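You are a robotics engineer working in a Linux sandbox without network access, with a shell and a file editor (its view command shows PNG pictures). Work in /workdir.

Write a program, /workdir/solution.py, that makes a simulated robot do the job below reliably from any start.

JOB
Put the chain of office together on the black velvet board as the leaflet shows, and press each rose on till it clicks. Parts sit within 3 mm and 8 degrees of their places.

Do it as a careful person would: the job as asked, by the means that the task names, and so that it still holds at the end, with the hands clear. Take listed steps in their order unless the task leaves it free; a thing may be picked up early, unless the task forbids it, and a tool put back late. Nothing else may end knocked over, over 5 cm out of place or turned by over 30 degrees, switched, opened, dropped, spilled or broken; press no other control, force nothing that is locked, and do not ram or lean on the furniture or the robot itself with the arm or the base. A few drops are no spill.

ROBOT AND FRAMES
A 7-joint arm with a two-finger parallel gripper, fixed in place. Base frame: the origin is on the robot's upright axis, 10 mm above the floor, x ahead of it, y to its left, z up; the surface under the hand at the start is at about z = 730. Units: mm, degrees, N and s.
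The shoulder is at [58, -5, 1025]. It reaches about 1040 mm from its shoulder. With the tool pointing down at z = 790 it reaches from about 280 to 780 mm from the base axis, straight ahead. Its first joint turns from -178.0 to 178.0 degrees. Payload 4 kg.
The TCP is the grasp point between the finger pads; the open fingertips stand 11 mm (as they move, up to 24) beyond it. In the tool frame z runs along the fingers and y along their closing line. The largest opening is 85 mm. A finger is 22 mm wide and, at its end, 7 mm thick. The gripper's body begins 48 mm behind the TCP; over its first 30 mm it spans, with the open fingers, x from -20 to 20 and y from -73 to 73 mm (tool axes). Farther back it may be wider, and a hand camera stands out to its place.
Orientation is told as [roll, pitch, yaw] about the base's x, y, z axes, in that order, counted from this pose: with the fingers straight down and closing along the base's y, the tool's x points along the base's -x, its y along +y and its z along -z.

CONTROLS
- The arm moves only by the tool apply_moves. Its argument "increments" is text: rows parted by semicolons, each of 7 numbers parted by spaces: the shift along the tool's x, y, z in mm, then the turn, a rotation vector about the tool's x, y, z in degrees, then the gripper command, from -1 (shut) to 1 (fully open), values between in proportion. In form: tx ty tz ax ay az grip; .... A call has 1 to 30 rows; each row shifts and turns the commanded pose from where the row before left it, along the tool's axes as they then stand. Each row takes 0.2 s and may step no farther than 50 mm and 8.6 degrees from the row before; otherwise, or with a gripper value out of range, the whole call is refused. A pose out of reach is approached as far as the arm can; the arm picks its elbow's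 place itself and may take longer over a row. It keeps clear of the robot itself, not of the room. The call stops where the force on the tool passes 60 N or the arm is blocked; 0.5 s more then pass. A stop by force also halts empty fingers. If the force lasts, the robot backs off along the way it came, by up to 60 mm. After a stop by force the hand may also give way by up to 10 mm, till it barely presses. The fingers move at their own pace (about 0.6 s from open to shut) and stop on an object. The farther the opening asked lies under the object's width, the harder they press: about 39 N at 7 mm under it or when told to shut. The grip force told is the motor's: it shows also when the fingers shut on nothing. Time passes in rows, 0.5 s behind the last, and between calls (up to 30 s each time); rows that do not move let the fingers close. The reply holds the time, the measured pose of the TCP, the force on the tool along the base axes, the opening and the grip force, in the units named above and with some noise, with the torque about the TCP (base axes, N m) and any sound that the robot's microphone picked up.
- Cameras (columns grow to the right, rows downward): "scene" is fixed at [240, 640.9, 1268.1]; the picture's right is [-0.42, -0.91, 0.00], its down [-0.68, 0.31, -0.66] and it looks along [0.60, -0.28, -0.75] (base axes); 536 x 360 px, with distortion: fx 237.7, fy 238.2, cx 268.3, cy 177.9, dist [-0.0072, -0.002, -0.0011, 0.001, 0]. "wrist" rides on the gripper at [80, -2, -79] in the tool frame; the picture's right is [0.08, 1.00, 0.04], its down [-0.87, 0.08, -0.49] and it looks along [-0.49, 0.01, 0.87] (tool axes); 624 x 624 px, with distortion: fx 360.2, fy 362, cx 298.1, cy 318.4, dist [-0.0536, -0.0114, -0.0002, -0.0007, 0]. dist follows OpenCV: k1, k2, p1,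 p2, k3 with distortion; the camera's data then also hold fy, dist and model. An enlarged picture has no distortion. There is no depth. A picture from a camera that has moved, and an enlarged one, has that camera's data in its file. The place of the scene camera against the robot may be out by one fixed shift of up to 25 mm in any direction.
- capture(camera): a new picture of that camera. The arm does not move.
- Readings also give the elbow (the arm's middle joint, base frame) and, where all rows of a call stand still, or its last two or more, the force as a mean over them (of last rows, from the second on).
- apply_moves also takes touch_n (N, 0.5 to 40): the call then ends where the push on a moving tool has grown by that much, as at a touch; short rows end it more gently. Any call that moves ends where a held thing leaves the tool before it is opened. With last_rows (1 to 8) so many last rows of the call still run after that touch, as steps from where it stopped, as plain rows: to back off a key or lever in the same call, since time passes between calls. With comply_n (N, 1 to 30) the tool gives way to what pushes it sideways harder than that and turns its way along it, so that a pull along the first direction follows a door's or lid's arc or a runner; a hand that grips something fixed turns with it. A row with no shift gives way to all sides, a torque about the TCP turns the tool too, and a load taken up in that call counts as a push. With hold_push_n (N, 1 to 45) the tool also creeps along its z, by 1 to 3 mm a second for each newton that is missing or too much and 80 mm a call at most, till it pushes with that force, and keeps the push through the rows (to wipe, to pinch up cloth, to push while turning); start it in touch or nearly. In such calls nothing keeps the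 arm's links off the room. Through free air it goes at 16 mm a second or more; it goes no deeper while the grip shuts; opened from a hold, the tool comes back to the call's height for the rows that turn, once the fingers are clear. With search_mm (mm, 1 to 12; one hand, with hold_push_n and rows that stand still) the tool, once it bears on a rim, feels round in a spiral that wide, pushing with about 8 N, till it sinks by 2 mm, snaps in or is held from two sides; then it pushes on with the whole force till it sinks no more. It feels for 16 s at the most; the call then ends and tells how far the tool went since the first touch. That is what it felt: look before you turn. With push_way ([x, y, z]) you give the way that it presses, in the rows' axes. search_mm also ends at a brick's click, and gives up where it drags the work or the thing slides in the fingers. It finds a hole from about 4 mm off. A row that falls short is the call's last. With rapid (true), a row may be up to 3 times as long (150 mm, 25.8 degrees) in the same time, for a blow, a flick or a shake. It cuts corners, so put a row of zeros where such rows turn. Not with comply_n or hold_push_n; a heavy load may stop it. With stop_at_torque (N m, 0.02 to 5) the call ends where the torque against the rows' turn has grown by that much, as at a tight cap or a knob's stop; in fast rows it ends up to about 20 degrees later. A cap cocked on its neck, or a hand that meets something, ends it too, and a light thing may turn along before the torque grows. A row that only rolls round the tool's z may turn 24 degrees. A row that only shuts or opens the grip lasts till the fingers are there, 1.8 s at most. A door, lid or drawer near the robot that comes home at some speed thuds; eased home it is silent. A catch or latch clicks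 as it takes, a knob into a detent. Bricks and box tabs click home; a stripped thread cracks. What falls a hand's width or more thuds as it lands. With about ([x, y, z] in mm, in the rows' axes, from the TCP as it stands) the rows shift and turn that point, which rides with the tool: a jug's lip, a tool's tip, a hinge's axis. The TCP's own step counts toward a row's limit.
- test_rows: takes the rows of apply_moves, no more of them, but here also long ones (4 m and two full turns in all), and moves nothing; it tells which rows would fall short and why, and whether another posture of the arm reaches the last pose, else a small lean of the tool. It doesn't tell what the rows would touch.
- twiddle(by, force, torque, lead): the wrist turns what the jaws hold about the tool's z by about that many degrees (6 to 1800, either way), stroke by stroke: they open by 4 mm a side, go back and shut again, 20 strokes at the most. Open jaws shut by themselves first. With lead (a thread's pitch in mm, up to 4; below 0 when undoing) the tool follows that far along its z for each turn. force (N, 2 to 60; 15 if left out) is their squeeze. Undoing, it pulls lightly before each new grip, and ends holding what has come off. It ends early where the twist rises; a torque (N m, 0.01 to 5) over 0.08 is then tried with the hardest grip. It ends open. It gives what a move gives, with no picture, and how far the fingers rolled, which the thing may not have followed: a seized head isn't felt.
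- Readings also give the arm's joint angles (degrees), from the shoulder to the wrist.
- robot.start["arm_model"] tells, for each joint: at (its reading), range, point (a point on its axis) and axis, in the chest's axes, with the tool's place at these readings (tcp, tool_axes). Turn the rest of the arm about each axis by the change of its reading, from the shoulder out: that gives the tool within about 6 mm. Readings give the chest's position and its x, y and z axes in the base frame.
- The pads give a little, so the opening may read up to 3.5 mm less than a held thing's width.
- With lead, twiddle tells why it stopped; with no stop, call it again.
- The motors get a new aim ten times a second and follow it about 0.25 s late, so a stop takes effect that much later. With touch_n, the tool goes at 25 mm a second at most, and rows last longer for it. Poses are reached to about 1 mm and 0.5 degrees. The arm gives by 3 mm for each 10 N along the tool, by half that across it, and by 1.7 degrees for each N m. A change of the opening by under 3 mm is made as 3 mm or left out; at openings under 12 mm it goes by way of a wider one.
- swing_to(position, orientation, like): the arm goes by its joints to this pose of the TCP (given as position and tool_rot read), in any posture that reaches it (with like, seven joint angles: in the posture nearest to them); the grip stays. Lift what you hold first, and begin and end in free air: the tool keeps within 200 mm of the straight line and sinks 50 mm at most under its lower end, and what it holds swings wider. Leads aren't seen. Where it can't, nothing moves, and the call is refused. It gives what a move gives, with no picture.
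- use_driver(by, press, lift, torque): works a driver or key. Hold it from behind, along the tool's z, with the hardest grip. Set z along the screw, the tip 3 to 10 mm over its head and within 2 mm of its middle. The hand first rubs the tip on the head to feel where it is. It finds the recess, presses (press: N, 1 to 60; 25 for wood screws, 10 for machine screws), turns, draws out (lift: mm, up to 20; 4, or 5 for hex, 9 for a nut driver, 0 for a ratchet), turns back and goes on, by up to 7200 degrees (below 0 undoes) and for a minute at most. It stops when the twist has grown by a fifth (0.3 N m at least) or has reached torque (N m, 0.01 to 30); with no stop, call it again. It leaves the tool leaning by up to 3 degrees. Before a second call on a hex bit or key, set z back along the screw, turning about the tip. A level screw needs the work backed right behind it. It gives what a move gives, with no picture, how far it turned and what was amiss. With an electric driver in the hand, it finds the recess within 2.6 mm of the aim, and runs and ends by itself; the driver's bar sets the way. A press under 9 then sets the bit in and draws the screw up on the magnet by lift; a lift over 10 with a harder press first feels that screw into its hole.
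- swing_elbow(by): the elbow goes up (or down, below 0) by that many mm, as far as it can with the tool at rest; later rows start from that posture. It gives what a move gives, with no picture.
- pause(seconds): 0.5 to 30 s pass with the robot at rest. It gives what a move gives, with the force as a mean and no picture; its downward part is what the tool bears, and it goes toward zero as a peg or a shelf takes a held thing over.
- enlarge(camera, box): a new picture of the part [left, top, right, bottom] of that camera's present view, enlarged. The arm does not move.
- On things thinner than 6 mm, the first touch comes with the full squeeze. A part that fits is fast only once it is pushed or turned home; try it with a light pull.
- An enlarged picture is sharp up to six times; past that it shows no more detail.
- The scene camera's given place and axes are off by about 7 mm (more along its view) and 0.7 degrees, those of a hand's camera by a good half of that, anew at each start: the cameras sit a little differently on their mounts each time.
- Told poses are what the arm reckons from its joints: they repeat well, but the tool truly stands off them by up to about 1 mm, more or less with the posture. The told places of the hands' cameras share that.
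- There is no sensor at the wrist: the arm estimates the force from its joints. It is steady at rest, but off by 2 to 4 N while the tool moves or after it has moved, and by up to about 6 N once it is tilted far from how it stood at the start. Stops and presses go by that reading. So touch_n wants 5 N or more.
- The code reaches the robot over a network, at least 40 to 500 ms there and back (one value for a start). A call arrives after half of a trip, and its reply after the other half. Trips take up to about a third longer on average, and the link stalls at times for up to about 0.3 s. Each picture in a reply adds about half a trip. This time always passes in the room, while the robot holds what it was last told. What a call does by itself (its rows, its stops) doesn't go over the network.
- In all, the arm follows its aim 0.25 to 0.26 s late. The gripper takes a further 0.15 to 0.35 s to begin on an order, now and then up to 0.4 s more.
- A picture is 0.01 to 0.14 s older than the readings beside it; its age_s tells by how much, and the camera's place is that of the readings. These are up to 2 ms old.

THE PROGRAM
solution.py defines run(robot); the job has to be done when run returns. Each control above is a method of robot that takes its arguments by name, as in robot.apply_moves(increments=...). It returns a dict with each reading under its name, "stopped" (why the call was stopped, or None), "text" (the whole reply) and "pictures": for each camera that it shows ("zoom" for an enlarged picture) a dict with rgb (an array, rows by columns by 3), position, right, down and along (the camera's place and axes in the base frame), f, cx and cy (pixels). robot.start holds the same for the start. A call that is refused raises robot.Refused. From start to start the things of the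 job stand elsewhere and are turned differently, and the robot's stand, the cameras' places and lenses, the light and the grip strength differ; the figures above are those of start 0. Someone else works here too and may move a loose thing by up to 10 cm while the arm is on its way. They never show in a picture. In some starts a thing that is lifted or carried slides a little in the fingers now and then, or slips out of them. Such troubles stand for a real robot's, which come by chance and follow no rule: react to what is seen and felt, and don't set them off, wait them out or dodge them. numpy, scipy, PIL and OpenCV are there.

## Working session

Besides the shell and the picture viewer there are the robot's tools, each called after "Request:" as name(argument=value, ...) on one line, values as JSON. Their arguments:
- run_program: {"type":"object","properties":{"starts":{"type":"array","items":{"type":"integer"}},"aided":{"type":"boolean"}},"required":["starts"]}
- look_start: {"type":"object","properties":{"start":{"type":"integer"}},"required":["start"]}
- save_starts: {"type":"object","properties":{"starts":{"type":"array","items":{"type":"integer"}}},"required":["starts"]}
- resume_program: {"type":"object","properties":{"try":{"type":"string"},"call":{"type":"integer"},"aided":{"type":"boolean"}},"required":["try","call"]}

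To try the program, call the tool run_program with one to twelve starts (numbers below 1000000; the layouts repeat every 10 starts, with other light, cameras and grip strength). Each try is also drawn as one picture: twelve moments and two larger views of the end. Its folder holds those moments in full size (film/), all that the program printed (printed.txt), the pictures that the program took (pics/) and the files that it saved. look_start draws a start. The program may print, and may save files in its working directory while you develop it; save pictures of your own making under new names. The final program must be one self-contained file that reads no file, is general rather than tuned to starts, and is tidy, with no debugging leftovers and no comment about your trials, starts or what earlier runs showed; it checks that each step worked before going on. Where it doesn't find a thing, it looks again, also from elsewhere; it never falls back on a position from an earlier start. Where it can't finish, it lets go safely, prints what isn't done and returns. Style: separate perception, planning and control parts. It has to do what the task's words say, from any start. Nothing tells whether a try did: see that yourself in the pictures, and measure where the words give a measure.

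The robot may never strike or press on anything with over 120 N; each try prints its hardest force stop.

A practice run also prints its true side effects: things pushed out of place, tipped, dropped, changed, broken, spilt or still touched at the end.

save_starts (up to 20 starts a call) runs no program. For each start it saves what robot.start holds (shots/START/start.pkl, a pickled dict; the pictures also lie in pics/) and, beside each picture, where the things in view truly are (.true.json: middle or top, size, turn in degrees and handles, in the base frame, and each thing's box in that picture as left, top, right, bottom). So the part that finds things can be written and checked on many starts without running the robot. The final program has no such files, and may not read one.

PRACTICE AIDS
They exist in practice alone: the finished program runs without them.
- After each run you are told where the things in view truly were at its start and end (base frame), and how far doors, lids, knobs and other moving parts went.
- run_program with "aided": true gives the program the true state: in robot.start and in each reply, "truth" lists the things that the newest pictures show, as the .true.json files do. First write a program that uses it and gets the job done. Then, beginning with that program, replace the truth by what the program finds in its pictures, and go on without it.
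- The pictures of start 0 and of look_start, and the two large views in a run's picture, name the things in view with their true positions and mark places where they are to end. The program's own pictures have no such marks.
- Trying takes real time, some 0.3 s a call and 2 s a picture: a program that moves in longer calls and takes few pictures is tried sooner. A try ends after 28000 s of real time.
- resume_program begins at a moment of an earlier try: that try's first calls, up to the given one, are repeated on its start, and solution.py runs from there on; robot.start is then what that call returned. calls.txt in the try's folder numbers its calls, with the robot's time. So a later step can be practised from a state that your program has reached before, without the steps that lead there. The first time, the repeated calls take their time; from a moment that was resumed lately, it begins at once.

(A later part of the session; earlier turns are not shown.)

```bash
cd /workdir && cat src/f_control.py
```

```text
# =============================================================================
# Control
# =============================================================================

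WORK_HEIGHT = 745.0     # about where the table is; its true height is measured
TOUCH = 7.0             # a push that counts as contact
CLICKS = ("snap", "click")
GIVE = 0.3              # mm that the arm gives for each N along the tool


class Setback(Exception):
    """Something went wrong that another attempt may mend."""


class Arm:
    """Moves the tool and keeps the newest reading."""

    def __init__(self, robot):
        self.robot, self.reading = robot, robot.start
        self.opening = FULLY_OPEN
        self.clicks = 0     # heard so far

    @property
    def pose(self):
        roll, pitch, yaw = self.reading["tool_rot"]
        return frame(self.reading["position"], yaw, pitch, roll) @ FINGERS_DOWN

    @property
    def width(self):
        return self.reading["grip_width"]

    @property
    def holding(self):
        return (self.width > 2.5 and self.reading["grasp_force"] > 10
                and "left the tool" not in self.reading["text"])

    def send(self, rows, **options):
        """Run rows of shifts and turns; tells whether all of them were carried out."""
        grip = 2 * self.opening / FULLY_OPEN - 1
        for first in range(0, len(rows), 30):
            text = "; ".join(" ".join(f"{value:.3f}" for value in (*row, grip))
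                             for row in rows[first:first + 30])
            self.reading = self.robot.apply_moves(increments=text, **options)
            self.clicks += any(sound in str(self.reading.get("heard")) for sound in CLICKS)
            if self.reading["stopped"] or "out of reach" in self.reading["text"]:
                return False
        return True

    def follow(self, poses, **options):
        return self.send([step_between(np.eye(4), inverse(before) @ after)
                          for before, after in zip([self.pose, *poses], poses)], **options)

    def go(self, target, stride=20.0, via=(), **options):
        """Go to the target in straight lines, by stride mm a row at most."""
        poses = [self.pose]
        for stop in (*via, target):
            start, step = poses[-1], step_between(poses[-1], stop)
            count = max(np.linalg.norm(step[:3]) / stride, np.linalg.norm(step[3:]) / 6)
            poses += [nudged(start, share * step) for share in np.linspace(0, 1, int(count) + 2)[1:]]
        return self.follow(poses[1:], **options)

    def settle(self, target, tolerance):
        """Take out what the tool stands beside the target."""
        for _ in range(2):
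            step = step_between(self.pose, target)
            if np.linalg.norm(step * (1, 1, 0.1, 0.4, 0.4, 0.5)) < tolerance:
                return
            self.go(target, 3)

    def lower(self, target, stride, beyond=0.0):
        """Go down to the target, or beyond it, till a touch; tells how far above it the tool is."""
        for _ in range(3):
            before = self.pose[2, 3]
            arrived = self.go(raised(target, -beyond), stride, touch_n=TOUCH)
            left = self.pose[2, 3] - target[2, 3]
            if arrived or left < 1.2 or before - self.pose[2, 3] < 0.5:
                break
        return left

    def push(self, force, **options):
        """Press straight down with this force."""
        self.send(np.zeros((5, 6)), hold_push_n=force, push_way=(-self.pose[2, :3]).tolist(),
                  **options)

    def ease_off(self):
        self.go(raised(self.pose, GIVE * max(0.0, self.reading["force"][2] - 2)), 6)

    def set_opening(self, opening):
        self.opening = float(np.clip(opening, 0, FULLY_OPEN))
        self.send(np.zeros((1, 6)))

    def swing(self, target, posture):
        angles = Rotation.from_matrix((target @ FINGERS_DOWN)[:3, :3]).as_euler("xyz", degrees=True)
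        self.reading = self.robot.swing_to(position=target[:3, 3].tolist(),
                                           orientation=angles.tolist(), like=posture.tolist())

    def raise_elbow(self):
        if abs(self.reading["joint angles"][2]) > 40:
            with contextlib.suppress(self.robot.Refused):
                self.reading = self.robot.swing_elbow(by=200)


class Eye:
    """Takes pictures with the hand's camera."""

    def __init__(self, robot, arm):
        self.robot, self.arm = robot, arm
        self.lens = View(robot.start["pictures"]["wrist"])
        self.mount = inverse(arm.pose) @ self.lens.told
        self.mount_error = np.eye(4)

    def tool_at(self, view):
        """The tool's pose when the picture was taken."""
        return view.told @ inverse(self.mount)

    def view_of(self, picture):
        view = View(picture, self.mount_error)
        view.blinds = [(self.tool_at(view), np.array(low), np.array(high))
                       for low, high in finger_boxes(self.arm.width)]
        return view

    def wide(self):
        return self.view_of(self.robot.capture(camera="wrist")["pictures"]["wrist"])

    def close(self, points, margin):
        """An enlarged picture of the points and of margin mm around them."""
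        self.lens.pose = self.arm.pose @ self.mount @ self.mount_error
        pixels = np.clip(self.lens.project(points), 0, self.lens.size)
        side = np.ptp(pixels, axis=0).max() + 2 * margin / self.lens.pixel_size(points.mean(0))
        side = int(np.clip(side, self.lens.size.min() / 6, self.lens.size.min()))
        corner = np.clip((pixels.min(0) + pixels.max(0) - side) / 2, 0, self.lens.size - side)
        left, top = corner.astype(int).tolist()
        reply = self.robot.enlarge(camera="wrist", box=[left, top, left + side, top + side])
        return self.view_of(reply["pictures"]["zoom"])


class Pilot:
    """Takes the hand from place to place along planned routes."""

    def __init__(self, arm, eye, planner):
        self.arm, self.eye, self.planner = arm, eye, planner

    def travel(self, target, load=()):
        arm = self.arm
        for _ in range(3):
            route = self.planner.route(arm.pose, target, max(arm.width, arm.opening), load)
            arrived = arm.follow(route)
            if len(load) and not arm.holding:
                raise Setback("it slipped out of the fingers")
            if arm.reading["stopped"]:
                raise Setback("the arm was stopped on its way")
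            arm.raise_elbow()
            if arrived:
                return
        raise Setback("the arm can't get there")

    def look_at(self, point, distance, twist=0.0, lean=15.0):
        tool = self.planner.viewpoint(self.eye.mount[:3, 3], point, distance, twist, lean)
        if tool is None:
            raise Setback("there is no place to look from")
        self.travel(tool)

    def rise(self):
        """Go straight up till the fingers, with what they hold, are clear of the work."""
        height = self.planner.carry_level + fingertip_reach(0) - self.arm.pose[2, 3]
        if height > 2:
            self.arm.go(raised(self.arm.pose, height), 10)

    def withdraw(self):
        """Set down what may be in the fingers, and take the open hand well clear of the work."""
        arm, site = self.arm, self.planner.site
        if arm.holding:
            arm.lower(raised(arm.pose, site.table[2, 3] - arm.pose[2, 3]), 2.5)
            arm.set_opening(arm.width + 2 * RELEASE_GAP)
        self.rise()
        self.look_at(apply(site.board, (0, -40, 0)), 380)
        arm.set_opening(FULLY_OPEN)


def find_board(robot, arm, eye, kinematics):
    """Look for the board where the scene camera shows it, else all round; gives pose and scale."""
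    seen, _ = detect_board(View(robot.start["pictures"]["scene"]), WORK_HEIGHT)
    hints = [kinematics.azimuth(seen.pose[:3, 3])] if seen.score > 0.6 else []
    for azimuth in hints + [0, 30, 60, 90, 45, 15, -15, -45, -75]:
        spot = kinematics.shoulder + 400 * direction(azimuth)
        tool = hand_frame((*spot[:2], WORK_HEIGHT + 335), azimuth, 25)
        arm.swing(tool, kinematics.posture(tool))
        seen, scale = detect_board(eye.wide(), WORK_HEIGHT)
        if seen.score > 0.7:
            return seen.pose, scale
    raise Setback("the velvet board wasn't found")


class Scout:
    """Keeps the site up to date by looking and feeling."""

    # Distance, twist and lean of the views of the board that calibrate the camera.
    CALIBRATION_VIEWS = ((450, 0, 25), (300, 0, 5), (260, -100, 20), (170, -90, 0),
                         (170, 0, 0), (170, 90, 0), (260, 100, 20))
    # Middles of the pieces in which the table is searched, in the board's frame.
    TILES = ((-140, -90), (-420, -60), (-400, 220), (0, 110), (400, 220), (420, -60), (140, -90))

    def __init__(self, pilot):
        self.pilot, self.arm, self.eye, self.site = pilot, pilot.arm, pilot.eye, pilot.planner.site

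    def survey(self):
        self.arm.opening = 0.0
        self.look_for_leaflet()
        self.calibrate()
        self.look_for_leaflet()
        views = []
        for x, y in self.TILES:
            self.look_around(apply(self.site.table, (x, y, 0)), 430)
            if abs(x) > BOARD_HALF:
                views.append(self.eye.wide())
        self.site.set_table(*map_table(views, self.site.table))

    def look_for_leaflet(self):
        self.pilot.look_at(apply(self.site.board, (0, 90, 0)), 450, 0, 25)
        leaflet = find_leaflet(self.eye.wide(), self.site.table)
        if leaflet:
            self.site.leaflet, self.site.leaflet_half = leaflet

    def calibrate(self):
        """Measure the board, the things' size and how the camera sits on the hand."""
        site, sightings = self.site, []

        def reconcile(board_height=None):
            self.eye.mount_error, board, scale = calibrate(sightings, board_height)
            site.set_board(board, scale)

        for distance, twist, lean in self.CALIBRATION_VIEWS:
            point = apply(site.board, (0, 20, 0))
            with contextlib.suppress(Setback):
                self.pilot.look_at(point, distance, twist, lean)
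                view = self.eye.close(point[None], distance / 2)
                seen = locate(view, site.shapes["marked board"], site.board, 25, 2, UNSCALED, 5)
                if seen.score > FOUND:
                    sightings.append((view, seen.pose, site.scale))
                    reconcile()
        if len(sightings) < 4:
            raise Setback("the board couldn't be measured")
        reconcile(self.feel_height(apply(site.board, (0, -55, 0))))

    def feel_height(self, point):
        """The height at which the shut fingertips meet the surface at the point, or None."""
        arm, tip = self.arm, fingertip_reach(0)
        tool = hand_frame(point + (0, 0, tip), self.pilot.planner.kinematics.azimuth(point))
        self.pilot.travel(raised(tool, 40))
        arm.go(raised(tool, 7), 10)
        heights = []
        while not arm.go(raised(tool, -10), 1, touch_n=TOUCH) and len(heights) < 4:
            heights.append(arm.pose[2, 3] - tip)
            if len(heights) > 1 and abs(heights[-1] - heights[-2]) < 0.5:
                self.pilot.rise()
                return heights[-1]
        self.pilot.rise()
        return None

    def look_around(self, point, distance, twist=0.0):
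        """Look at the point and note the parts that lie around it."""
        self.pilot.look_at(point, distance, twist)
        view = self.eye.close(point[None], 0.56 * distance)
        self.site.note_parts(view, point, 0.65 * distance)
        return view

    def find_again(self, part):
        """Look for a part that was moved or dropped, from several sides if need be."""
        site = self.site
        site.parts.remove(part)
        known = len(site.loose(part.kind))
        point = site.ground(part.pose[:3, 3])
        for distance, twist in ((280, 0), (220, 70), (220, -70)):
            with contextlib.suppress(Setback):
                view = self.look_around(point, distance, twist)
                if len(site.loose(part.kind)) <= known:
                    site.note_leaning_part(view, point, part.shape)
            if len(site.loose(part.kind)) > known:
                return

    def search(self, kind):
        """Search the whole table again, nearer and from other sides, for a kind of part."""
        for shift, twist in ((0, 0), (-70, 60), (70, -60)):
            for x, y in self.TILES:
                with contextlib.suppress(Setback):
                    self.look_around(apply(self.site.table, (x + shift, y, 0)), 360, twist)
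                if self.site.loose(kind):
                    return True
        return False

    def in_place(self, step, view):
        """Whether the picture shows the step's part on its seat."""
        seen = locate(view, self.site.shapes[step.shape], step.pose, 5, 6, FREE, 2)
        miss = step_between(step.pose, seen.pose)
        return (seen.score > FOUND and np.hypot(*miss[:2]) < 2.5 and abs(miss[2]) < 2.2
                and np.hypot(*miss[3:5]) < 2.2 and abs(miss[5]) < 7)

    def inspect(self, near=None):
        """Check the fitted parts that lie open to view, or those near a pose; forget wrong ones."""
        site = self.site
        roses = [part for part in site.parts if part.step and part.shape.name == "rose"]
        doubted = [part for part in site.parts
                   if part.step and (near is None or gap(part.pose, near) < 90)
                   and (part in roses or all(gap(part.pose, rose.pose) > 60 for rose in roses))]
        for twist in (0, 60, -60):
            for x in (-80, 80):
                point = apply(site.board, (x * site.scale, 25, 0))
                group = [part for part in doubted if gap(part.pose, frame(point)) < 100 * site.scale]
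                if group:
                    self.pilot.look_at(point, 230, twist)
                    view = self.eye.close(np.vstack([part.points() for part in group]), 10)
                    doubted = [part for part in doubted
                               if part not in group or not self.in_place(part.step, view)]
        for part in doubted:
            print(f"The {part.step} is out of place.")
            self.find_again(part)


class Fitter:
    """Carries out the leaflet's steps."""

    ATTEMPTS = 10

    def __init__(self, scout):
        self.scout, self.pilot, self.planner = scout, scout.pilot, scout.pilot.planner
        self.arm, self.eye, self.site = scout.arm, scout.eye, scout.site
        self.steps = leaflet_steps(self.site)
        self.held = None    # the pose of the held part in the tool frame

    def pending(self):
        done = [part.step for part in self.site.parts]
        return [step for step in self.steps if step not in done]

    def assemble(self):
        attempts = dict.fromkeys(self.steps, 0)
        last_link = [step for step in self.steps if step.kind == "link"][-1]
        while self.pending():
            step = self.pending()[0]
            attempts[step] += 1
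            if attempts[step] > self.ATTEMPTS:
                raise Setback(f"the {step} couldn't be fitted")
            self.attempt(step)
            if step in (last_link, self.steps[-1]) and step not in self.pending():
                self.scout.inspect()

    def attempt(self, step):
        if not (self.site.loose(step.kind) or self.scout.search(step.kind)):
            raise Setback(f"no {step.kind} was found")
        transfer = self.planner.transfer(self.site.loose(step.kind), step)
        if transfer is None:
            raise Setback(f"no {step.kind} can be reached")
        try:
            self.take(transfer)
            if transfer.final:
                self.fit(transfer, step)
            else:
                self.put_down(transfer.part, transfer.hold, transfer.goal)
                self.look_at_lying(transfer.part, 15, 50)
        except Setback as setback:
            print(f"Trying the {step} again: {setback}.")
            self.recover(transfer)

    def look_at_lying(self, part, reach, spread):
        view = self.eye.close(part.points(), reach + 5)
        seen = locate(view, part.shape, part.pose, reach, spread, FREE)
        if seen.score < FOUND:
            raise Setback("it isn't where it was")
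        part.pose = part.shape.turned_like(seen.pose, part.pose)

    def look_at_held(self, part, others=()):
        """Measure how the part sits in the fingers, in a picture that also shows other points."""
        self.check_held()
        part.pose = self.arm.pose @ self.held
        view = self.eye.close(np.vstack([part.points(), *others]), 12)
        tool = self.eye.tool_at(view)
        seen = locate(view, part.shape, tool @ self.held, 8, 16, HELD, 2)
        if seen.score < FOUND:
            raise Setback("it can't be made out in the fingers")
        self.held = inverse(tool) @ part.shape.turned_like(seen.pose, part.pose)
        return view

    def check_held(self):
        if not self.arm.holding:
            raise Setback("it slipped out of the fingers")

    def take(self, transfer):
        """Look at the part from close by, grip it and lift it."""
        arm, part, grip = self.arm, transfer.part, transfer.grip
        arm.opening = grip.width + 2 * FINGER_GAP
        self.pilot.travel(self.planner.aloft(levelled(part.pose)) @ transfer.hold)
        self.look_at_lying(part, 10, 8)
        grasp = self.site.resting(part.pose) @ transfer.hold
        arm.go(raised(grasp, 14))
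        arm.settle(raised(grasp, 14), 1.5)
        if arm.lower(grasp, 3) > 2.5:
            raise Setback("the fingers met something")
        arm.set_opening(0)
        if not arm.holding or (abs(arm.width - grip.width) > 3.5 and not grip.rough):
            raise Setback("the fingers didn't get a proper hold")
        self.held = inverse(arm.pose) @ self.site.resting(part.pose)
        arm.go(self.planner.aloft(levelled(part.pose)) @ transfer.hold, 12)
        self.check_held()

    def carry(self, part, tool):
        self.pilot.travel(tool, apply(self.held, part.shape.edges[::4, :3]))

    def let_go(self, part):
        part.pose, self.held = self.arm.pose @ self.held, None
        self.arm.set_opening(self.arm.width + 2 * RELEASE_GAP)
        self.pilot.rise()

    def put_down(self, part, hold, goal):
        """Lay the held part where it can be gripped anew."""
        self.carry(part, self.planner.aloft(goal) @ hold)
        self.arm.go(raised(goal @ hold, 15), 10)
        self.check_held()
        self.arm.lower(goal @ hold, 2.5, 5)
        self.let_go(part)
        part.pose = goal

    def fit(self, transfer, step):
        """Put the held part on its seat and see that it sits there."""
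        arm, part = self.arm, transfer.part
        goal = self.line_up(transfer, step)
        tool, clicks = goal @ inverse(self.held), arm.clicks
        left = arm.lower(tool, 1.5, 5)
        note("down", step_between(tool, arm.pose), "in hand", step_between(np.eye(4), transfer.hold @ self.held))
        self.check_held()
        if left > 0.6 * step.depth and arm.clicks == clicks:
            arm.push(8, search_mm=2.5)
            arm.ease_off()
            note("searched", step_between(tool, arm.pose))
        if step.shape == "rose":
            arm.push(14)
            note("pressed", step_between(tool, arm.pose))
            arm.ease_off()
        self.let_go(part)
        if step.shape == "rose" and arm.clicks == clicks:
            self.press_home(part, goal)
        arm.go(self.planner.beside(raised(arm.pose, 10), step, 25))
        if not self.scout.in_place(step, self.eye.close(part.points(), 15)):
            raise Setback("it doesn't sit right")
        part.pose, part.step = step.pose, step

    def line_up(self, transfer, step):
        """Bring the held part just over its seat; gives the pose in which it is to end."""
        arm, part, seat = self.arm, transfer.part, self.site.shapes[step.seat]
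        hover = self.planner.aloft(transfer.goal) @ transfer.hold
        self.carry(part, self.planner.beside(hover, step))
        view = self.look_at_held(part, apply(step.pose, seat.edges[:, :3]))
        view.blinds.append(part.blind())
        seen = locate(view, seat, step.pose, 4, 2)
        if seen.score < FOUND:
            raise Setback("its seat isn't as it should be")
        goal = frame((*seen.pose[:2, 3], step.pose[2, 3]), yaw_of(seen.pose))
        goal = part.shape.turned_like(goal, transfer.goal)
        above = raised(goal, step.depth + 4)
        arm.go(above @ inverse(self.held), 12, via=[self.planner.aloft(goal) @ inverse(self.held)])
        self.look_at_held(part)
        arm.settle(above @ inverse(self.held), 0.6)
        return goal

    def press_home(self, rose, goal):
        """Press on the middle of a rose with the shut fingertips, ever harder, till it clicks."""
        arm, clicks = self.arm, self.arm.clicks
        self.look_at_lying(rose, 6, 0)
        if gap(rose.pose, goal) > 2.5:
            raise Setback("it isn't on its post")
        height = ROSE_TOP * self.site.scale + fingertip_reach(0)
        tool = arm.pose
        tool[:3, 3] = goal[:3, 3] + (0, 0, height) - fingertip_reach(0) * (tool[:3, 2] + (0, 0, 1))
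        arm.go(raised(tool, 16))
        arm.set_opening(0)
        arm.lower(tool, 2, 5)
        for force in (15, 25, 35, 45):
            if arm.clicks == clicks:
                arm.push(force)
        arm.ease_off()
        self.pilot.rise()
        arm.opening = 60.0
        if arm.clicks == clicks:
            raise Setback("it didn't click")

    def recover(self, transfer):
        """Get the hand free and clear, find the part again and check the work near it."""
        arm, part = self.arm, transfer.part
        if self.held is not None and arm.holding:
            with contextlib.suppress(Setback):
                self.pilot.rise()
                self.put_down(part, transfer.hold,
                              self.planner.nearest_rest(part, transfer.hold, arm.pose))
        if self.held is not None:
            if arm.holding:
                arm.lower(raised(arm.pose, self.site.table[2, 3] - arm.pose[2, 3]), 2.5)
            part.pose, self.held = arm.pose @ self.held, None
        arm.set_opening(max(arm.opening, arm.width + 2 * RELEASE_GAP))
        self.pilot.rise()
        self.scout.find_again(part)
        self.scout.inspect(part.pose)


def run(robot):
    arm = Arm(robot)
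    eye = Eye(robot, arm)
    kinematics = Kinematics(robot.start)
    pilot = fitter = None
    try:
        site = Site(*find_board(robot, arm, eye, kinematics))
        pilot = Pilot(arm, eye, Planner(kinematics, site))
        scout = Scout(pilot)
        scout.survey()
        fitter = Fitter(scout)
        fitter.assemble()
        print("The chain is put together, and every rose has clicked.")
    except (Setback, robot.Refused) as trouble:
        undone = ", ".join(map(str, fitter.pending())) if fitter else "the whole chain"
        print(f"Stopped, since {trouble}. Not done: {undone}.")
    if pilot:
        with contextlib.suppress(Setback, robot.Refused):
            pilot.withdraw()
```

```bash
cd /workdir && cat src/d_mapping.py
```

```text
def calibrate(sightings, board_height=None):
    """Reconcile (view, pose, scale) sightings of the board, and its height as felt.

    Gives the camera's error on its mount, the board's pose and its scale.
    """
    marks, samples = marked_board_edges()[:, :3], []
    for view, pose, scale in sightings:
        points = marks[view.sees(apply(pose, scale * marks))]
        samples.append((view.told, points, apply(inverse(view.pose) @ pose, scale * points)))

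    def unpack(values):
        return nudged(np.eye(4), values[:6]), frame(values[6:9], values[9]), values[10]

    def misses(values):
        error, board, size = unpack(values)
        rows = [values[:6] / (4, 4, 4, 0.5, 0.5, 0.5), [(size - scale) / 0.05]]
        if board_height is not None:
            rows.append([(board[2, 3] - board_height) / 0.1])
        for told, points, seen in samples:
            local = apply(inverse(told @ error) @ board, size * points)
            across = local[:, :2] - seen[:, :2] * local[:, 2:] / seen[:, 2:]
            rows.append(across.ravel() / (0.2 * np.sqrt(len(points))))
        return np.concatenate(rows)

    guess = [*np.zeros(6), *pose[:3, 3], yaw_of(pose), scale]
    return unpack(least_squares(misses, guess, x_scale="jac").x)


def find_leaflet(view, table):
    """The leaflet's foot behind the board: a pose with y to its back, and its half length."""
    cell = 2.0
    grid = plane_grid(450, 150, cell) + (0, 230, 0)
    points = apply(table, grid)
    seen = view.sees(points)
    paleness = np.sqrt(view.sample(view.rgb, points, 0.8)[..., 1])
    page = seen & (paleness > np.percentile(paleness[seen], (35, 93)).mean())
    page = cv2.morphologyEx(page.astype(np.uint8), cv2.MORPH_CLOSE, np.ones((3, 3)))
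    page = ndimage.binary_fill_holes(page).astype(np.uint8)
    page = cv2.morphologyEx(page, cv2.MORPH_OPEN, np.ones((5, 5)))
    outlines = cv2.findContours(page, cv2.RETR_EXTERNAL, cv2.CHAIN_APPROX_NONE)[0]
    if not outlines:
        return None
    columns, rows = max(outlines, key=cv2.contourArea)[:, 0].T
    rim = grid[rows, columns][rows < len(grid) - 1]

    def foot_at(turn):
        local = apply(frame(yaw=-turn), rim)
        return local[np.abs(local[:, 1] - np.sort(local[:, 1])[:100].max()) < 2.5]

    turn = max(np.arange(-35, 35, 0.5), key=lambda turn: len(foot_at(turn)))
    foot = foot_at(turn)
    if len(foot) * cell < 250:
        return None
    middle = (foot.min(0) + foot.max(0)) / 2
    return table @ frame(yaw=turn) @ frame(middle), np.ptp(foot[:, 0]) / 2


def map_table(views, table):
    """The cloth's rectangle as a pose and half sizes, and circles round bulky things on it."""
    cell = 4.0
    grid = plane_grid(900, 600, cell)
    points = apply(table, grid)
    x, y = np.abs(grid[..., 0]), np.abs(grid[..., 1])
    beside_board = (x > 240) & (x < 400) & (y < 100)
    cloth = np.zeros(x.shape, np.uint8)
    for view in views:
        seen = view.sees(points)
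        if (seen & beside_board).sum() < 200:
            continue
        colour = np.log(view.sample(view.rgb, points, 1.2) + 10)
        change = colour - np.median(colour[seen & beside_board], axis=0)
        shade = change.mean(-1)
        tint = np.linalg.norm(change - shade[..., None], axis=-1)
        cloth |= seen & (tint < 0.11) & (shade > -0.8) & (shade < 0.45)
    cloth = cv2.morphologyEx(cloth, cv2.MORPH_OPEN, np.ones((3, 3)))
    _, labels = cv2.connectedComponents(cloth)
    cloth = np.isin(labels, labels[beside_board & (labels > 0)])
    centre, size, turn = cv2.minAreaRect(grid[cloth][:, :2].astype(np.float32))
    half = np.array(size if abs(wrapped(turn, 180)) < 45 else size[::-1]) / 2
    outline = frame((*centre, 0), wrapped(turn, 90))

    inside = (np.abs(apply(inverse(outline), grid)[..., :2]) < half - 8).all(-1)
    other = cv2.morphologyEx((inside & ~cloth).astype(np.uint8), cv2.MORPH_OPEN,
                             cv2.getStructuringElement(cv2.MORPH_ELLIPSE, (11, 11)))
    circles = []
    for blob in cv2.findContours(other, cv2.RETR_EXTERNAL, cv2.CHAIN_APPROX_NONE)[0]:
        spots = points[blob[:, 0, 1], blob[:, 0, 0], :2].astype(np.float32)
        middle, radius = cv2.minEnclosingCircle(spots)
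        if radius < 110:
            circles.append((*middle, radius))
    return table @ outline, half, circles


BULKY_HEIGHT = 60.0     # allowed for other things that stand on the table


class Site:
    """What is known of the table and of everything on it."""

    def __init__(self, board, scale):
        self.set_board(board, scale)
        self.parts = []
        self.bulky = np.zeros((0, 4))
        # Until they are seen, the leaflet counts as wide and close and the table as large.
        self.leaflet = self.table @ frame((0, BOARD_BACK * scale + 10, 0))
        self.leaflet_half = 250.0
        self.outline, self.outline_half = self.table, np.array([900.0, 600.0])

    def set_board(self, board, scale):
        self.board, self.scale, self.shapes = board, scale, make_shapes(scale)
        self.table = raised(board, -BOARD_THICKNESS * scale)

    def set_table(self, outline, half, circles):
        self.outline, self.outline_half = outline, half
        self.parts = [part for part in self.parts if self.on_table(part.pose[:3, 3])]
        top = self.table[2, 3]
        self.bulky = np.reshape([(x, y, radius, top + BULKY_HEIGHT) for x, y, radius in circles
                                 if radius > 40 and self.elbowroom(np.array([[x, y, top]])) > 10],
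                                (-1, 4))

    def loose(self, kind):
        return [part for part in self.parts if part.kind == kind and not part.step]

    def is_new(self, part):
        """Whether a sighting lies where a part can, and isn't one of the known parts."""
        spot = part.pose[:3, 3]
        alike = ("plate", "pendant") if part.shape.name == "plate" else (part.shape.name,)
        return (self.on_table(spot) and self.leaflet_distance(spot) > -10
                and not any(other.shape.name in alike and gap(other.pose, part.pose) < 15
                            for other in self.parts))

    def note_parts(self, view, centre, reach):
        """Bring the loose parts within reach of the point centre up to date with the picture."""
        middle = (*centre[:2], (self.table[2, 3] + self.board[2, 3]) / 2)
        found = distinct(detect_parts(view, self.shapes, middle, reach, self.ground))

        def outdated(part):
            shown = view.sees(part.points()).all() and gap(part.pose, frame(centre)) < reach
            return not part.step and (shown or any(part.overlaps(other) for other in found))

        doubted = [part for part in self.parts if outdated(part)]
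        confirmed = [part for part in doubted
                     if locate(view, part.shape, part.pose, 5, 6).score > FOUND + 0.1]
        self.parts = [part for part in self.parts if part not in doubted]
        self.parts += [part for part in distinct(found + confirmed) if self.is_new(part)]

    def note_leaning_part(self, view, centre, shape):
        found = [part for part in detect_leaning(view, shape, centre, 90) if self.is_new(part)]
        self.parts += distinct(found)[:1]

    def resting(self, pose):
        """A part's pose made level, and put on the ground if it lies about there."""
        ground = self.ground(pose[:3, 3])
        flat = abs(pose[2, 3] - ground[2]) < 2.5 and tilt_of(pose) < 3
        return frame(ground if flat else pose[:3, 3], yaw_of(pose))

    def board_distance(self, points):
        """How far the points are from the board with its frame; below 0 within it."""
        x, y, z = np.moveaxis(apply(inverse(self.board), points) / self.scale, -1, 0)
        sideways = np.maximum.reduce([np.abs(x) - BOARD_HALF, BOARD_FRONT - y, y - BOARD_BACK])
        return self.scale * np.maximum(sideways - BOARD_FRAME, z)

    def on_board(self, point):
        return self.board_distance([point[0], point[1], self.table[2, 3]]) < 0

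    def ground(self, point):
        """The point of the board or the table that lies under this one."""
        return np.array([*point[:2], (self.board if self.on_board(point) else self.table)[2, 3]])

    def on_table(self, point):
        return (np.abs(apply(inverse(self.outline), point)[:2]) < self.outline_half).all()

    def leaflet_distance(self, points):
        x, y, z = np.moveaxis(apply(inverse(self.leaflet), points), -1, 0)
        half = self.leaflet_half
        return np.maximum.reduce([0.45 * z - 0.89 * y, np.abs(x) - half, y - half, z - 1.3 * half])

    def headroom(self, points):
        """Least distance of the points from the leaflet, bulky things and the room around."""
        x, y, _ = apply(inverse(self.outline), points).T
        room = 70 + min(self.outline_half[0] - np.abs(x).max(), self.outline_half[1] - y.max())
        return min(room, self.leaflet_distance(points).min(), cylinder_distance(points, self.bulky))

    def elbowroom(self, points, part=None):
        """Least distance of the points from all parts but this one."""
        others = [other.cylinders() for other in self.parts if other is not part]
        return cylinder_distance(points, np.vstack([np.zeros((0, 4))] + others))


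def cylinder_distance(points, cylinders):
    """Least distance of the points from upright cylinders, given as x, y, radius and top."""
    aside = np.linalg.norm(points[:, None, :2] - cylinders[:, :2], axis=-1) - cylinders[:, 2]
    return np.maximum(aside, points[:, None, 2] - cylinders[:, 3]).min(initial=1e3)
```

```bash
cd /workdir && cat src/e_planning.py
```

```text
# =============================================================================
# Planning
# =============================================================================

LEANS = (0, 5, -5, 10, -10, 15, -15, 20, -20, 25, -25, 30, -30, 35, 40, 45, 50, 55, 60)
MOST_LEAN = {"pendant": 15, "plate": 15, "link": 15, "rose": 10}   # while fitting a part
CARRY_GAP = 9.0         # between a carried part and the highest of the others
FINGER_GAP = 5.5        # on each side of a part, before it is gripped
RELEASE_GAP = 3.0       # and after it is let go
FULLY_OPEN = 85.0


@dataclass(frozen=True, eq=False)
class Step:
    kind: str            # of the part that it takes
    place: str
    seat: str            # the shape that shows exactly where the part goes
    pose: np.ndarray
    depth: float         # how far the part sinks into or over its seat

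    @property
    def shape(self):
        return self.kind.split()[-1]

    def __str__(self):
        return f"{self.kind} {self.place}"


def leaflet_steps(site):
    """The leaflet's steps in their order. Nests are counted from the left."""
    def plate(kind, i):
        return Step(kind, f"in nest {i + 1}", "nest", site.board @ nest_frame(i, site.scale),
                    NEST_TOP * site.scale)

    def link(i):
        return Step("link", f"between plates {i + 1} and {i + 2}", "pegs",
                    site.board @ link_frame(i, site.scale), (PEG_TOP - PLATE_TOP) * site.scale)

    def rose(colour, i):
        return Step(f"{colour} rose", f"on plate {i + 1}", "post",
                    site.board @ rose_frame(i, site.scale), (POST_TOP - ROSE_SEAT) * site.scale)

    return ([plate("pendant", 2)] + [plate("plate", i) for i in (0, 1, 3, 4)]
            + [link(i) for i in range(4)]
            + [rose("red", i) for i in (0, 2, 4)] + [rose("white", i) for i in (1, 3)])


def shortfall(value, wanted):
    return max(0.0, wanted - value)


class Kinematics:
    """The arm with its elbow straight up."""

    def __init__(self, start):
        model = start["arm_model"]
        points = np.array(model["point"] + [model["tcp"]]) @ np.array(start["chest axes"])
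        points += start["chest position"]
        self.shoulder = np.array([*points[0, :2], points[1, 2]])
        self.upper_arm, self.forearm, self.hand = np.linalg.norm(np.diff(points[1::2], axis=0),
                                                                 axis=1)
        self.limits = np.array(model["range"])

    def azimuth(self, point):
        x, y = point[:2] - self.shoulder[:2]
        return np.degrees(np.arctan2(y, x))

    def twist(self, pose):
        """How far the hand's camera side is turned from straight outward."""
        return wrapped(yaw_of(pose[:, 1:]) + 90 - self.azimuth(pose[:3, 3]))

    def posture(self, pose):
        """The seven joint angles for a tool pose; out of reach, the elbow is straight."""
        def angle(first, second, axis):
            return np.arctan2(np.cross(first, second) @ axis, first @ second)

        fingers = pose[:3, 2]
        wrist = pose[:3, 3] - self.hand * fingers - self.shoulder
        bend = np.arccos(np.clip((wrist @ wrist - self.upper_arm ** 2 - self.forearm ** 2)
                                 / (2 * self.upper_arm * self.forearm), -1, 1))
        swing = np.arctan2(wrist[1], wrist[0])
        nod = (np.arctan2(np.hypot(*wrist[:2]), wrist[2])
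               - np.arctan2(self.forearm * np.sin(bend),
                            self.upper_arm + self.forearm * np.cos(bend)))
        _, elbow_axis, forearm = Rotation.from_euler("yz", [nod + bend, swing]).as_matrix().T
        wrist_axis = np.cross(forearm, fingers) + 1e-6 * elbow_axis
        wrist_axis *= np.sign(wrist_axis @ elbow_axis) / np.linalg.norm(wrist_axis)
        return np.degrees([swing, nod, 0, bend, angle(elbow_axis, wrist_axis, -forearm),
                           angle(forearm, fingers, wrist_axis),
                           angle(np.cross(fingers, wrist_axis), pose[:3, 0], -fingers)])

    def strain(self, pose):
        """A cost for coming near the joints' limits; infinite out of reach."""
        angles = self.posture(pose)
        spare = np.minimum(angles - self.limits[:, 0], self.limits[:, 1] - angles)
        spare[6] = min(spare[6], self.limits[6, 1] - abs(self.twist(pose)))
        if spare.min() < 1 or spare[6] < 8 or angles[3] < 10:
            return np.inf
        return (shortfall(angles[3], 35) + 2 * shortfall(spare[:6].min(), 5)
                + 0.4 * shortfall(spare[6], 45))


@functools.lru_cache(maxsize=None)
def hand_points(opening):
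    """Points all over the hand and the wrist, in the tool frame."""
    points = []
    for low, high in finger_boxes(opening) + CAMERA_BOXES + [WRIST_BOX]:
        spacing = 7.5 if high[2] > 0 else 30
        axes = [np.linspace(a, b, int(np.ceil((b - a) / spacing)) + 1) for a, b in zip(low, high)]
        points += itertools.product(*axes)
    return np.array(points)


def hold_frame(grip, side, lean):
    """The tool's pose in the frame of a part that it holds."""
    tool = hand_frame((0, 0, 0), grip.across + side, lean)
    tip = fingertip_reach(grip.width)
    # A leaning pad meets the part with its lower corner.
    contact = apply(tool, (-11 * np.clip(lean / 40, -1, 1), 0, tip))
    lowest = apply(tool, (-11 * np.sign(lean), 0, tip))[2]
    tool[:3, 3] = -contact[0], grip.centre_y - contact[1], grip.tip_height - lowest
    return tool


@dataclass
class Transfer:
    """How to take a part and where to put it: on its seat, or down for a better grip."""
    cost: float
    part: Part = None
    grip: Grip = None
    hold: np.ndarray = None
    goal: np.ndarray = None
    final: bool = False


class Planner:
    def __init__(self, kinematics, site):
        self.kinematics, self.site = kinematics, site

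    @property
    def carry_level(self):
        return self.site.board[2, 3] + (ROSE_SEAT + ROSE_TOP) * self.site.scale + CARRY_GAP

    def aloft(self, pose):
        """A part's pose raised to the height at which it is carried."""
        return raised(pose, self.carry_level - pose[2, 3])

    def beside(self, tool, step, distance=55.0):
        """The tool moved off the step's seat so that the camera sees it, to the front if it can."""
        options = [frame(distance * direction(yaw_of(tool) + turn)) @ tool
                   for turn in range(125, 240, 22)]
        return min(options, key=lambda option: min(self.pose_cost(option, 50), 1e3)
                   + apply(inverse(step.pose), option[:3, 3])[1] / 5)

    def pose_cost(self, tool, opening):
        """A cost for strained joints and for coming near anything tall."""
        cost = self.kinematics.strain(tool)
        if cost == np.inf:
            return cost
        room = self.site.headroom(apply(tool, hand_points(round(opening))))
        return cost + 0.8 * shortfall(room, 30) + 10 * shortfall(room, 10) if room > 0 else np.inf

    def hold_cost(self, part, pose, hold, opening):
        """A cost for taking up or putting down the part at this pose."""
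        tool = pose @ hold
        cost = max(self.pose_cost(tool, opening), self.kinematics.strain(self.aloft(pose) @ hold))
        if cost == np.inf:
            return cost
        points = apply(tool, hand_points(round(opening)))
        points = points[points[:, 2] < pose[2, 3] + 45]
        room = self.site.elbowroom(points, part)
        if not self.site.on_board(pose[:3, 3]):
            room = min(room, self.site.board_distance(points).min())
        return cost + 2 * shortfall(room, 5) + 25 * shortfall(room, 1.5)

    def holds(self, part, exact):
        """Ways to take the part, or those to fit it with, as (cost, grip, hold), cheapest first."""
        ways = []
        for grip, side, lean in itertools.product(part.shape.grips, (90, -90), LEANS):
            if exact and (grip.rough or abs(lean) > MOST_LEAN[part.shape.name]):
                continue
            hold = hold_frame(grip, side, lean)
            cost = self.hold_cost(part, levelled(part.pose), hold, grip.width + 2 * FINGER_GAP)
            if cost < np.inf:
                ways.append((cost + grip.cost + abs(lean), grip, hold))
        return sorted(ways, key=lambda way: way[0])

    def direct_transfer(self, part, holds, step):
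        best = Transfer(np.inf)
        for cost, grip, hold in holds:
            if cost >= best.cost:
                break
            for turn in np.arange(0, 360, part.shape.period):
                goal = step.pose @ frame(yaw=turn)
                total = cost + self.hold_cost(part, goal, hold, grip.width + 2 * RELEASE_GAP)
                if total < best.cost:
                    best = Transfer(total, part, grip, hold, goal, True)
        return best

    def resting_poses(self, part):
        """Poses on the bare front of the board where the part can be gripped anew."""
        middle = part.shape.edges[:, 1].min() / 2 + part.shape.edges[:, 1].max() / 2
        for x, turn in itertools.product((-140, 140, -100, 100), range(0, 360, 20)):
            spot = self.site.board @ frame(self.site.scale * np.array([x, -58, 0]), turn)
            pose = spot @ frame((0, -middle, 0))
            if self.site.elbowroom(apply(pose, part.shape.edges[::4, :3] * (1, 1, 0)), part) > 15:
                yield pose

    def nearest_rest(self, part, hold, tool):
        """The resting pose that the tool gets to most easily with the part in it."""
        return min(self.resting_poses(part), default=levelled(tool @ inverse(hold)),
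                   key=lambda pose: 5 * self.pose_cost(pose @ hold, 50)
                   + np.linalg.norm(step_between(tool, pose @ hold)))

    def staged_transfer(self, part, step):
        """The best way to put the part where a direct transfer can take it on."""
        options = []
        poses = list(self.resting_poses(part))
        for (cost, grip, hold), pose in itertools.product(self.holds(part, False)[:3], poses):
            turn = self.kinematics.twist(pose @ hold) - self.kinematics.twist(part.pose @ hold)
            cost += self.hold_cost(part, pose, hold, grip.width + 2 * RELEASE_GAP)
            cost += 50 + gap(pose, part.pose) / 100 + abs(turn) / 30
            if cost < np.inf:
                options.append(Transfer(cost, part, grip, hold, pose))
        best = Transfer(np.inf)
        for option in sorted(options, key=lambda option: option.cost):
            if option.cost + 10 >= best.cost:
                break
            onward = self.onward_cost(part, option.goal, step)
            if option.cost + onward < best.cost:
                best = replace(option, cost=option.cost + onward)
        return best

    def onward_cost(self, part, pose, step):
        ways = []
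        for grip, side, lean in itertools.product(part.shape.grips, (90, -90), (0, 10, -10)):
            if not grip.rough:
                hold = hold_frame(grip, side, lean)
                cost = self.kinematics.strain(pose @ hold) + grip.cost + abs(lean)
                ways.append((cost, grip, hold))
        return self.direct_transfer(part, sorted(ways, key=lambda way: way[0]), step).cost

    def transfer(self, parts, step):
        """The best next transfer of one of the parts toward the step's seat, or None."""
        options = [self.direct_transfer(part, self.holds(part, True), step) for part in parts]
        if min(option.cost for option in options) > 55:
            options += [self.staged_transfer(part, step) for part in parts]
        best = min(options, key=lambda option: option.cost)
        return best if best.cost < np.inf else None

    def viewpoint(self, camera, point, distance, twist=0.0, lean=15.0):
        """A tool pose, about as asked, from which the camera sees the point past the fingers."""
        aim = camera + distance * np.array([-0.22, 0, 0.975])
        options = []
        for turn, tilt in itertools.product((0, 20, -20, 45, -45, 90, -90), range(-15, 60, 5)):
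            tool = hand_frame(point, self.kinematics.azimuth(point) + twist + turn, tilt)
            tool = tool @ frame(-aim)
            if tool[2, 3] > self.carry_level + 30:
                cost = 3 * self.pose_cost(tool, FULLY_OPEN) + abs(tilt - lean) + abs(turn) / 2
                options.append((cost, tool))
        cost, tool = min(options, key=lambda option: option[0])
        return tool if cost < np.inf else None

    def sweep(self, start, end):
        """Poses on the line from start to end, turning the way that the last joint can go."""
        arm = self.kinematics
        turn = wrapped(arm.azimuth(end[:3, 3]) - arm.azimuth(start[:3, 3]))
        spin = np.array([0, 0, 0, 0, 0, turn + arm.twist(end) - arm.twist(start)])
        rest = step_between(start, nudged(end, -spin))
        count = max(np.linalg.norm(rest[:3]) / 32, (abs(spin[5]) + np.linalg.norm(rest[3:])) / 8)
        shares = np.linspace(0, 1, int(count) + 2)[1:]
        return [nudged(nudged(start, share * rest), share * spin) for share in shares]

    def route(self, start, end, opening, load):
        """Poses from start to end that keep the hand and its load (tool frame) clear."""
        points = np.vstack([hand_points(round(opening)), *load])

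        def room(pose):
            return self.site.headroom(apply(pose, points))

        def detours(pose):
            inward = -120 * direction(self.kinematics.azimuth(pose[:3, 3]))
            forward = -max(apply(inverse(self.site.board), pose[:3, 3])[1], 0)
            return [[]] + [[frame(way) @ pose] for way in (inward, forward * self.site.board[:3, 1])]

        wanted = min(30, room(start) - 2, room(end) - 2)
        options = []
        for first, second in itertools.product(detours(start), detours(end)):
            stops = [start, *first, *second, end]
            poses = [pose for a, b in zip(stops, stops[1:]) for pose in self.sweep(a, b)]
            risk = 10 * shortfall(min(map(room, poses)), wanted)
            risk += 40 * any(self.kinematics.strain(pose) == np.inf for pose in poses[:-1])
            if not risk and len(stops) == 2:
                return poses
            options.append((risk + len(poses), poses))
        return min(options, key=lambda option: option[0])[1]
```

```bash
cd /workdir && cat dev/debug.py dev/lg.sh dev/fits.py dev/common.py; ls runs | tail -20
```

```text
# ---- development hooks ----
import time as _time, traceback as _tb, pickle as _pk
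np.set_printoptions(precision=2, suppress=True, linewidth=200)
_W = {}; _L = [None]; _N = [0]; _T0 = _time.time(); _FITS = []
def note(*a):
    if _L[0]:
        _L[0].write("   " + " ".join(f"{x:.3f}" if isinstance(x, float) else str(x) for x in a) + "\n"); _L[0].flush()
_USUAL = {"stopped", "text", "time_s", "position", "tool_rot", "force", "moment", "grip_width", "grasp_force", "joint angles", "elbow", "chest position", "chest axes", "pictures", "truth", "taken", "joints allow a turn about the tool's z of"}
class _Proxy:
    def __init__(s, r): s._r = r; s.start = r.start; s.Refused = r.Refused
    def __getattr__(s, name):
        def call(**k):
            d = dict(k)
            if "increments" in d:
                R = np.array([[float(v) for v in r.split()] for r in d.pop("increments").split(";")])
                d = f"n={len(R)} d={R[:, :3].sum(0).round(1)} g={(R[-1, 6] + 1) * 42.5:.1f} {d or ''}"
            elif name == "swing_to": d = {a: np.round(b) for a, b in d.items()}
            t0 = _time.time()
            try: r = getattr(s._r, name)(**k)
            except s.Refused as e:
                note("REFUSED", name, d, e); raise
            _N[0] += 1
            t = f"#{_N[0]} {name[:7]} {d}"; _W[name] = _W.get(name, 0) + _time.time() - t0
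            if "position" in r:
                t += f" -> t={r['time_s']} p={r['position']} r={r['tool_rot']} F={r['force']} w={r['grip_width']}/{r['grasp_force']} q={np.round(r['joint angles']).astype(int).tolist()}"
            if r.get("stopped"): t += " STOP=" + r["stopped"].replace("stopped in ", "").replace("the force on the tool changed by as much as was asked", "TOUCH").split("; the commanded")[0]
            x = {a: b for a, b in r.items() if a not in _USUAL and "mean" not in a and "stopped in" not in a}
            if x: t += f" X={x}"
            _L[0].write(t + "\n"); _L[0].flush()
            return r
        return call
_locate = locate; _depth = [0]
def locate(view, shape, guess, *a, **k):
    r = _locate(view, shape, guess, *a, **k)
    if not _depth[0]:
        note("locate", shape.name, f"s={r.score:.2f}", r.pose[:3, 3], f"yaw={yaw_of(r.pose):.1f}", "d=", step_between(guess, r.pose))
        _FITS.append((_N[0], shape.name, shape.edges, r.pose, view.pose, view.blinds, r.score))
    return r
_detect = detect_parts
def detect_parts(*a, **k):
    _depth[0] += 1
    try: r = _detect(*a, **k)
    finally: _depth[0] -= 1
    note("detect", [(p.kind, *p.pose[:3, 3].round().astype(int).tolist(), round(float(p.score), 2)) for p in distinct(r)])
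    return r
_transfer = Planner.transfer
def _tr(self, parts, step, *a, **k):
    t0 = _time.time(); r = _transfer(self, parts, step, *a, **k)
    if r is None: note("PLAN", step, None)
    else: note("PLAN", step, f"cost={r.cost:.0f} final={r.final} from={r.part.pose[:3, 3].round()} across={r.grip.across} cy={r.grip.centre_y:.0f} lean={np.degrees(np.arcsin(r.hold[2, 0])):.0f} twist={self.kinematics.twist(r.part.pose @ r.hold):.0f}->{self.kinematics.twist(r.goal @ r.hold):.0f} ({_time.time() - t0:.1f}s)")
    return r
Planner.transfer = _tr
_sb = Setback.__init__
def _sbi(self, *a):
    _sb(self, *a); note("SETBACK", *a)
Setback.__init__ = _sbi
_run = run
def run(robot):
    _L[0] = open("log.txt", "w")
    try: _run(_Proxy(robot))
    except Exception:
        note("CRASH", _tb.format_exc()); print(_tb.format_exc()[-600:])
    finally:
        note("END real", _time.time() - _T0, "cpu", _time.process_time(), {k: round(v) for k, v in _W.items()}); _pk.dump(_FITS, open("fits.pkl", "wb"))
_cal = calibrate
def calibrate(s, h=None):
    r = _cal(s, h)
    if h is not None or len(s) == 7: note("calib", step_between(np.eye(4), r[0]), r[1][:3, 3], yaw_of(r[1]), r[2], "felt", h)
    return r
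_dl = detect_leaning
def detect_leaning(*a, **k):
    _depth[0] += 1
    try: r = _dl(*a, **k)
    finally: _depth[0] -= 1
    note("leaning", [(p.kind, *p.pose[:3, 3].round().astype(int).tolist(), round(tilt_of(p.pose)), round(float(p.score), 2)) for p in distinct(r)])
    return r
_np = Site.note_parts
def _np2(self, *a):
    _depth[0] += 1
    try: _np(self, *a)
    finally: _depth[0] -= 1
Site.note_parts = _np2
_st = Site.set_table
def _st2(self, *a):
    _st(self, *a); L = inverse(self.table) @ self.leaflet
    note("SITE", len(self.parts), sorted(p.kind[:3] for p in self.parts), "leaflet", L[:2, 3], yaw_of(L), self.leaflet_half, "table", self.outline_half, "bulky", self.bulky.round().tolist())
    _pk.dump((self.board, self.scale, self.leaflet, self.leaflet_half, self.outline, self.outline_half, self.bulky, [(p.kind, p.pose) for p in self.parts]), open("site.pkl", "wb"))
Site.set_table = _st2
#!/bin/sh
# lg.sh run : compact log
sed -e "s/ X={\"joints allow[^]]*\]}//; s/\"joints allow[^]]*\]//" -e 's/apply_m //' -e 's/, /,/g' -e 's/  */ /g' /workdir/runs/$1/log.txt | grep -v -e '^#[0-9]* enlarge' -e '^#[0-9]* capture'
from common import *
# fits.py run cols size n1 n2 ... (call numbers)
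run=sys.argv[1];F=pickle.load(open(f'runs/{run}/fits.pkl','rb'))
L=[l.split() for l in open(f'runs/{run}/log.txt') if l.startswith('#') and l.split()[1] in('enlarge','capture')]
files=dict(zip([int(l[0][1:]) for l in L],[f for f in sorted(glob.glob(f'runs/{run}/pics/*.png'),key=lambda f:int(os.path.basename(f).split('_')[0])) if '/000_' not in f][-len(L):]))
def view_at(n):
    v=View(pic(files[n]))
    for f in F:
        if f[0]==n: v.pose,v.blinds=f[4],f[5]
    return v
if __name__=='__main__':
  ims=[]
  for a in sys.argv[4:]:
    n=abs(int(a));v=view_at(n);im=bgr(v);t=f'#{n}'
    for f in F:
        if f[0]==n and int(a)>0:
            draw(im,v,Shape('',f[2],0,0),f[3]);t+=f' {f[1]} {f[6]:.2f}'
    cv2.putText(im,t,(4,22),0,0.7,(0,255,255),2);ims.append(im)
  mont(ims,int(sys.argv[2]),int(sys.argv[3]))
import sys,json,pickle,glob,time,os
import numpy as np,cv2
np.set_printoptions(precision=2,suppress=True,linewidth=170)
_src=''.join(open(f).read() for f in sorted(glob.glob('/workdir/src/[a-z]_*.py')))
open('/workdir/dev/sol.py','w').write(_src)
from sol import *
import sol
def pic(f):
    f=f.rsplit('.',1)[0] if f.endswith(('.png','.json')) else f
    c=json.load(open(f+'.json')); c={k:(np.array(v,float) if isinstance(v,list) else v) for k,v in c.items()}
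    c['rgb']=cv2.imread(f+'.png')[...,::-1].copy(); return c
def truth(s):
    th={}
    for c in ['scene','wrist']:
        for t in json.load(open(f'/workdir/shots/{s}/pics/000_{c}.true.json'))['things']:
            if 'size' in t: th[(t['name'],tuple(t['centre']))]=t
    return list(th.values())
KIND={'gilt back plate':'plate','pendant plate':'pendant','gilt link':'link','red enamel rose':'red rose','white enamel rose':'white rose'}
def draw(im,view,shape,pose,col=(255,255,0),r=8):
    E=placed_edges(pose,shape.edges);sh,fo,_,_=find_edges(view,E,2)
    for u,f in zip(view.project(E[sh,:3]),fo[sh]): cv2.circle(im,tuple((u*8).round().astype(int).tolist()),r,col if f else (0,0,255),-1,cv2.LINE_AA,3)
    return im
def bgr(view): return view.rgb[...,::-1].astype(np.uint8).copy()
def mont(ims,cols,size=None,out='/workdir/dev/m.png'):
    if size: ims=[cv2.resize(i,None,fx=size/max(i.shape),fy=size/max(i.shape),interpolation=cv2.INTER_AREA) for i in ims]
    H=max(i.shape[0] for i in ims);W=max(i.shape[1] for i in ims)
    ims=[cv2.copyMakeBorder(i,0,H-i.shape[0],0,W-i.shape[1],0) for i in ims]
    while len(ims)%cols: ims.append(ims[0]*0)
    cv2.imwrite(out,np.vstack([np.hstack(ims[i:i+cols]) for i in range(0,len(ims),cols)]))
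004_start0
005_start0
006_start0
007_start1
007_start10
007_start2
007_start3
007_start4
007_start5
007_start6
007_start7
007_start8
007_start9
008_start0
009_start0
010_start0
011_start22
011_start23
011_start25
011_start29
```

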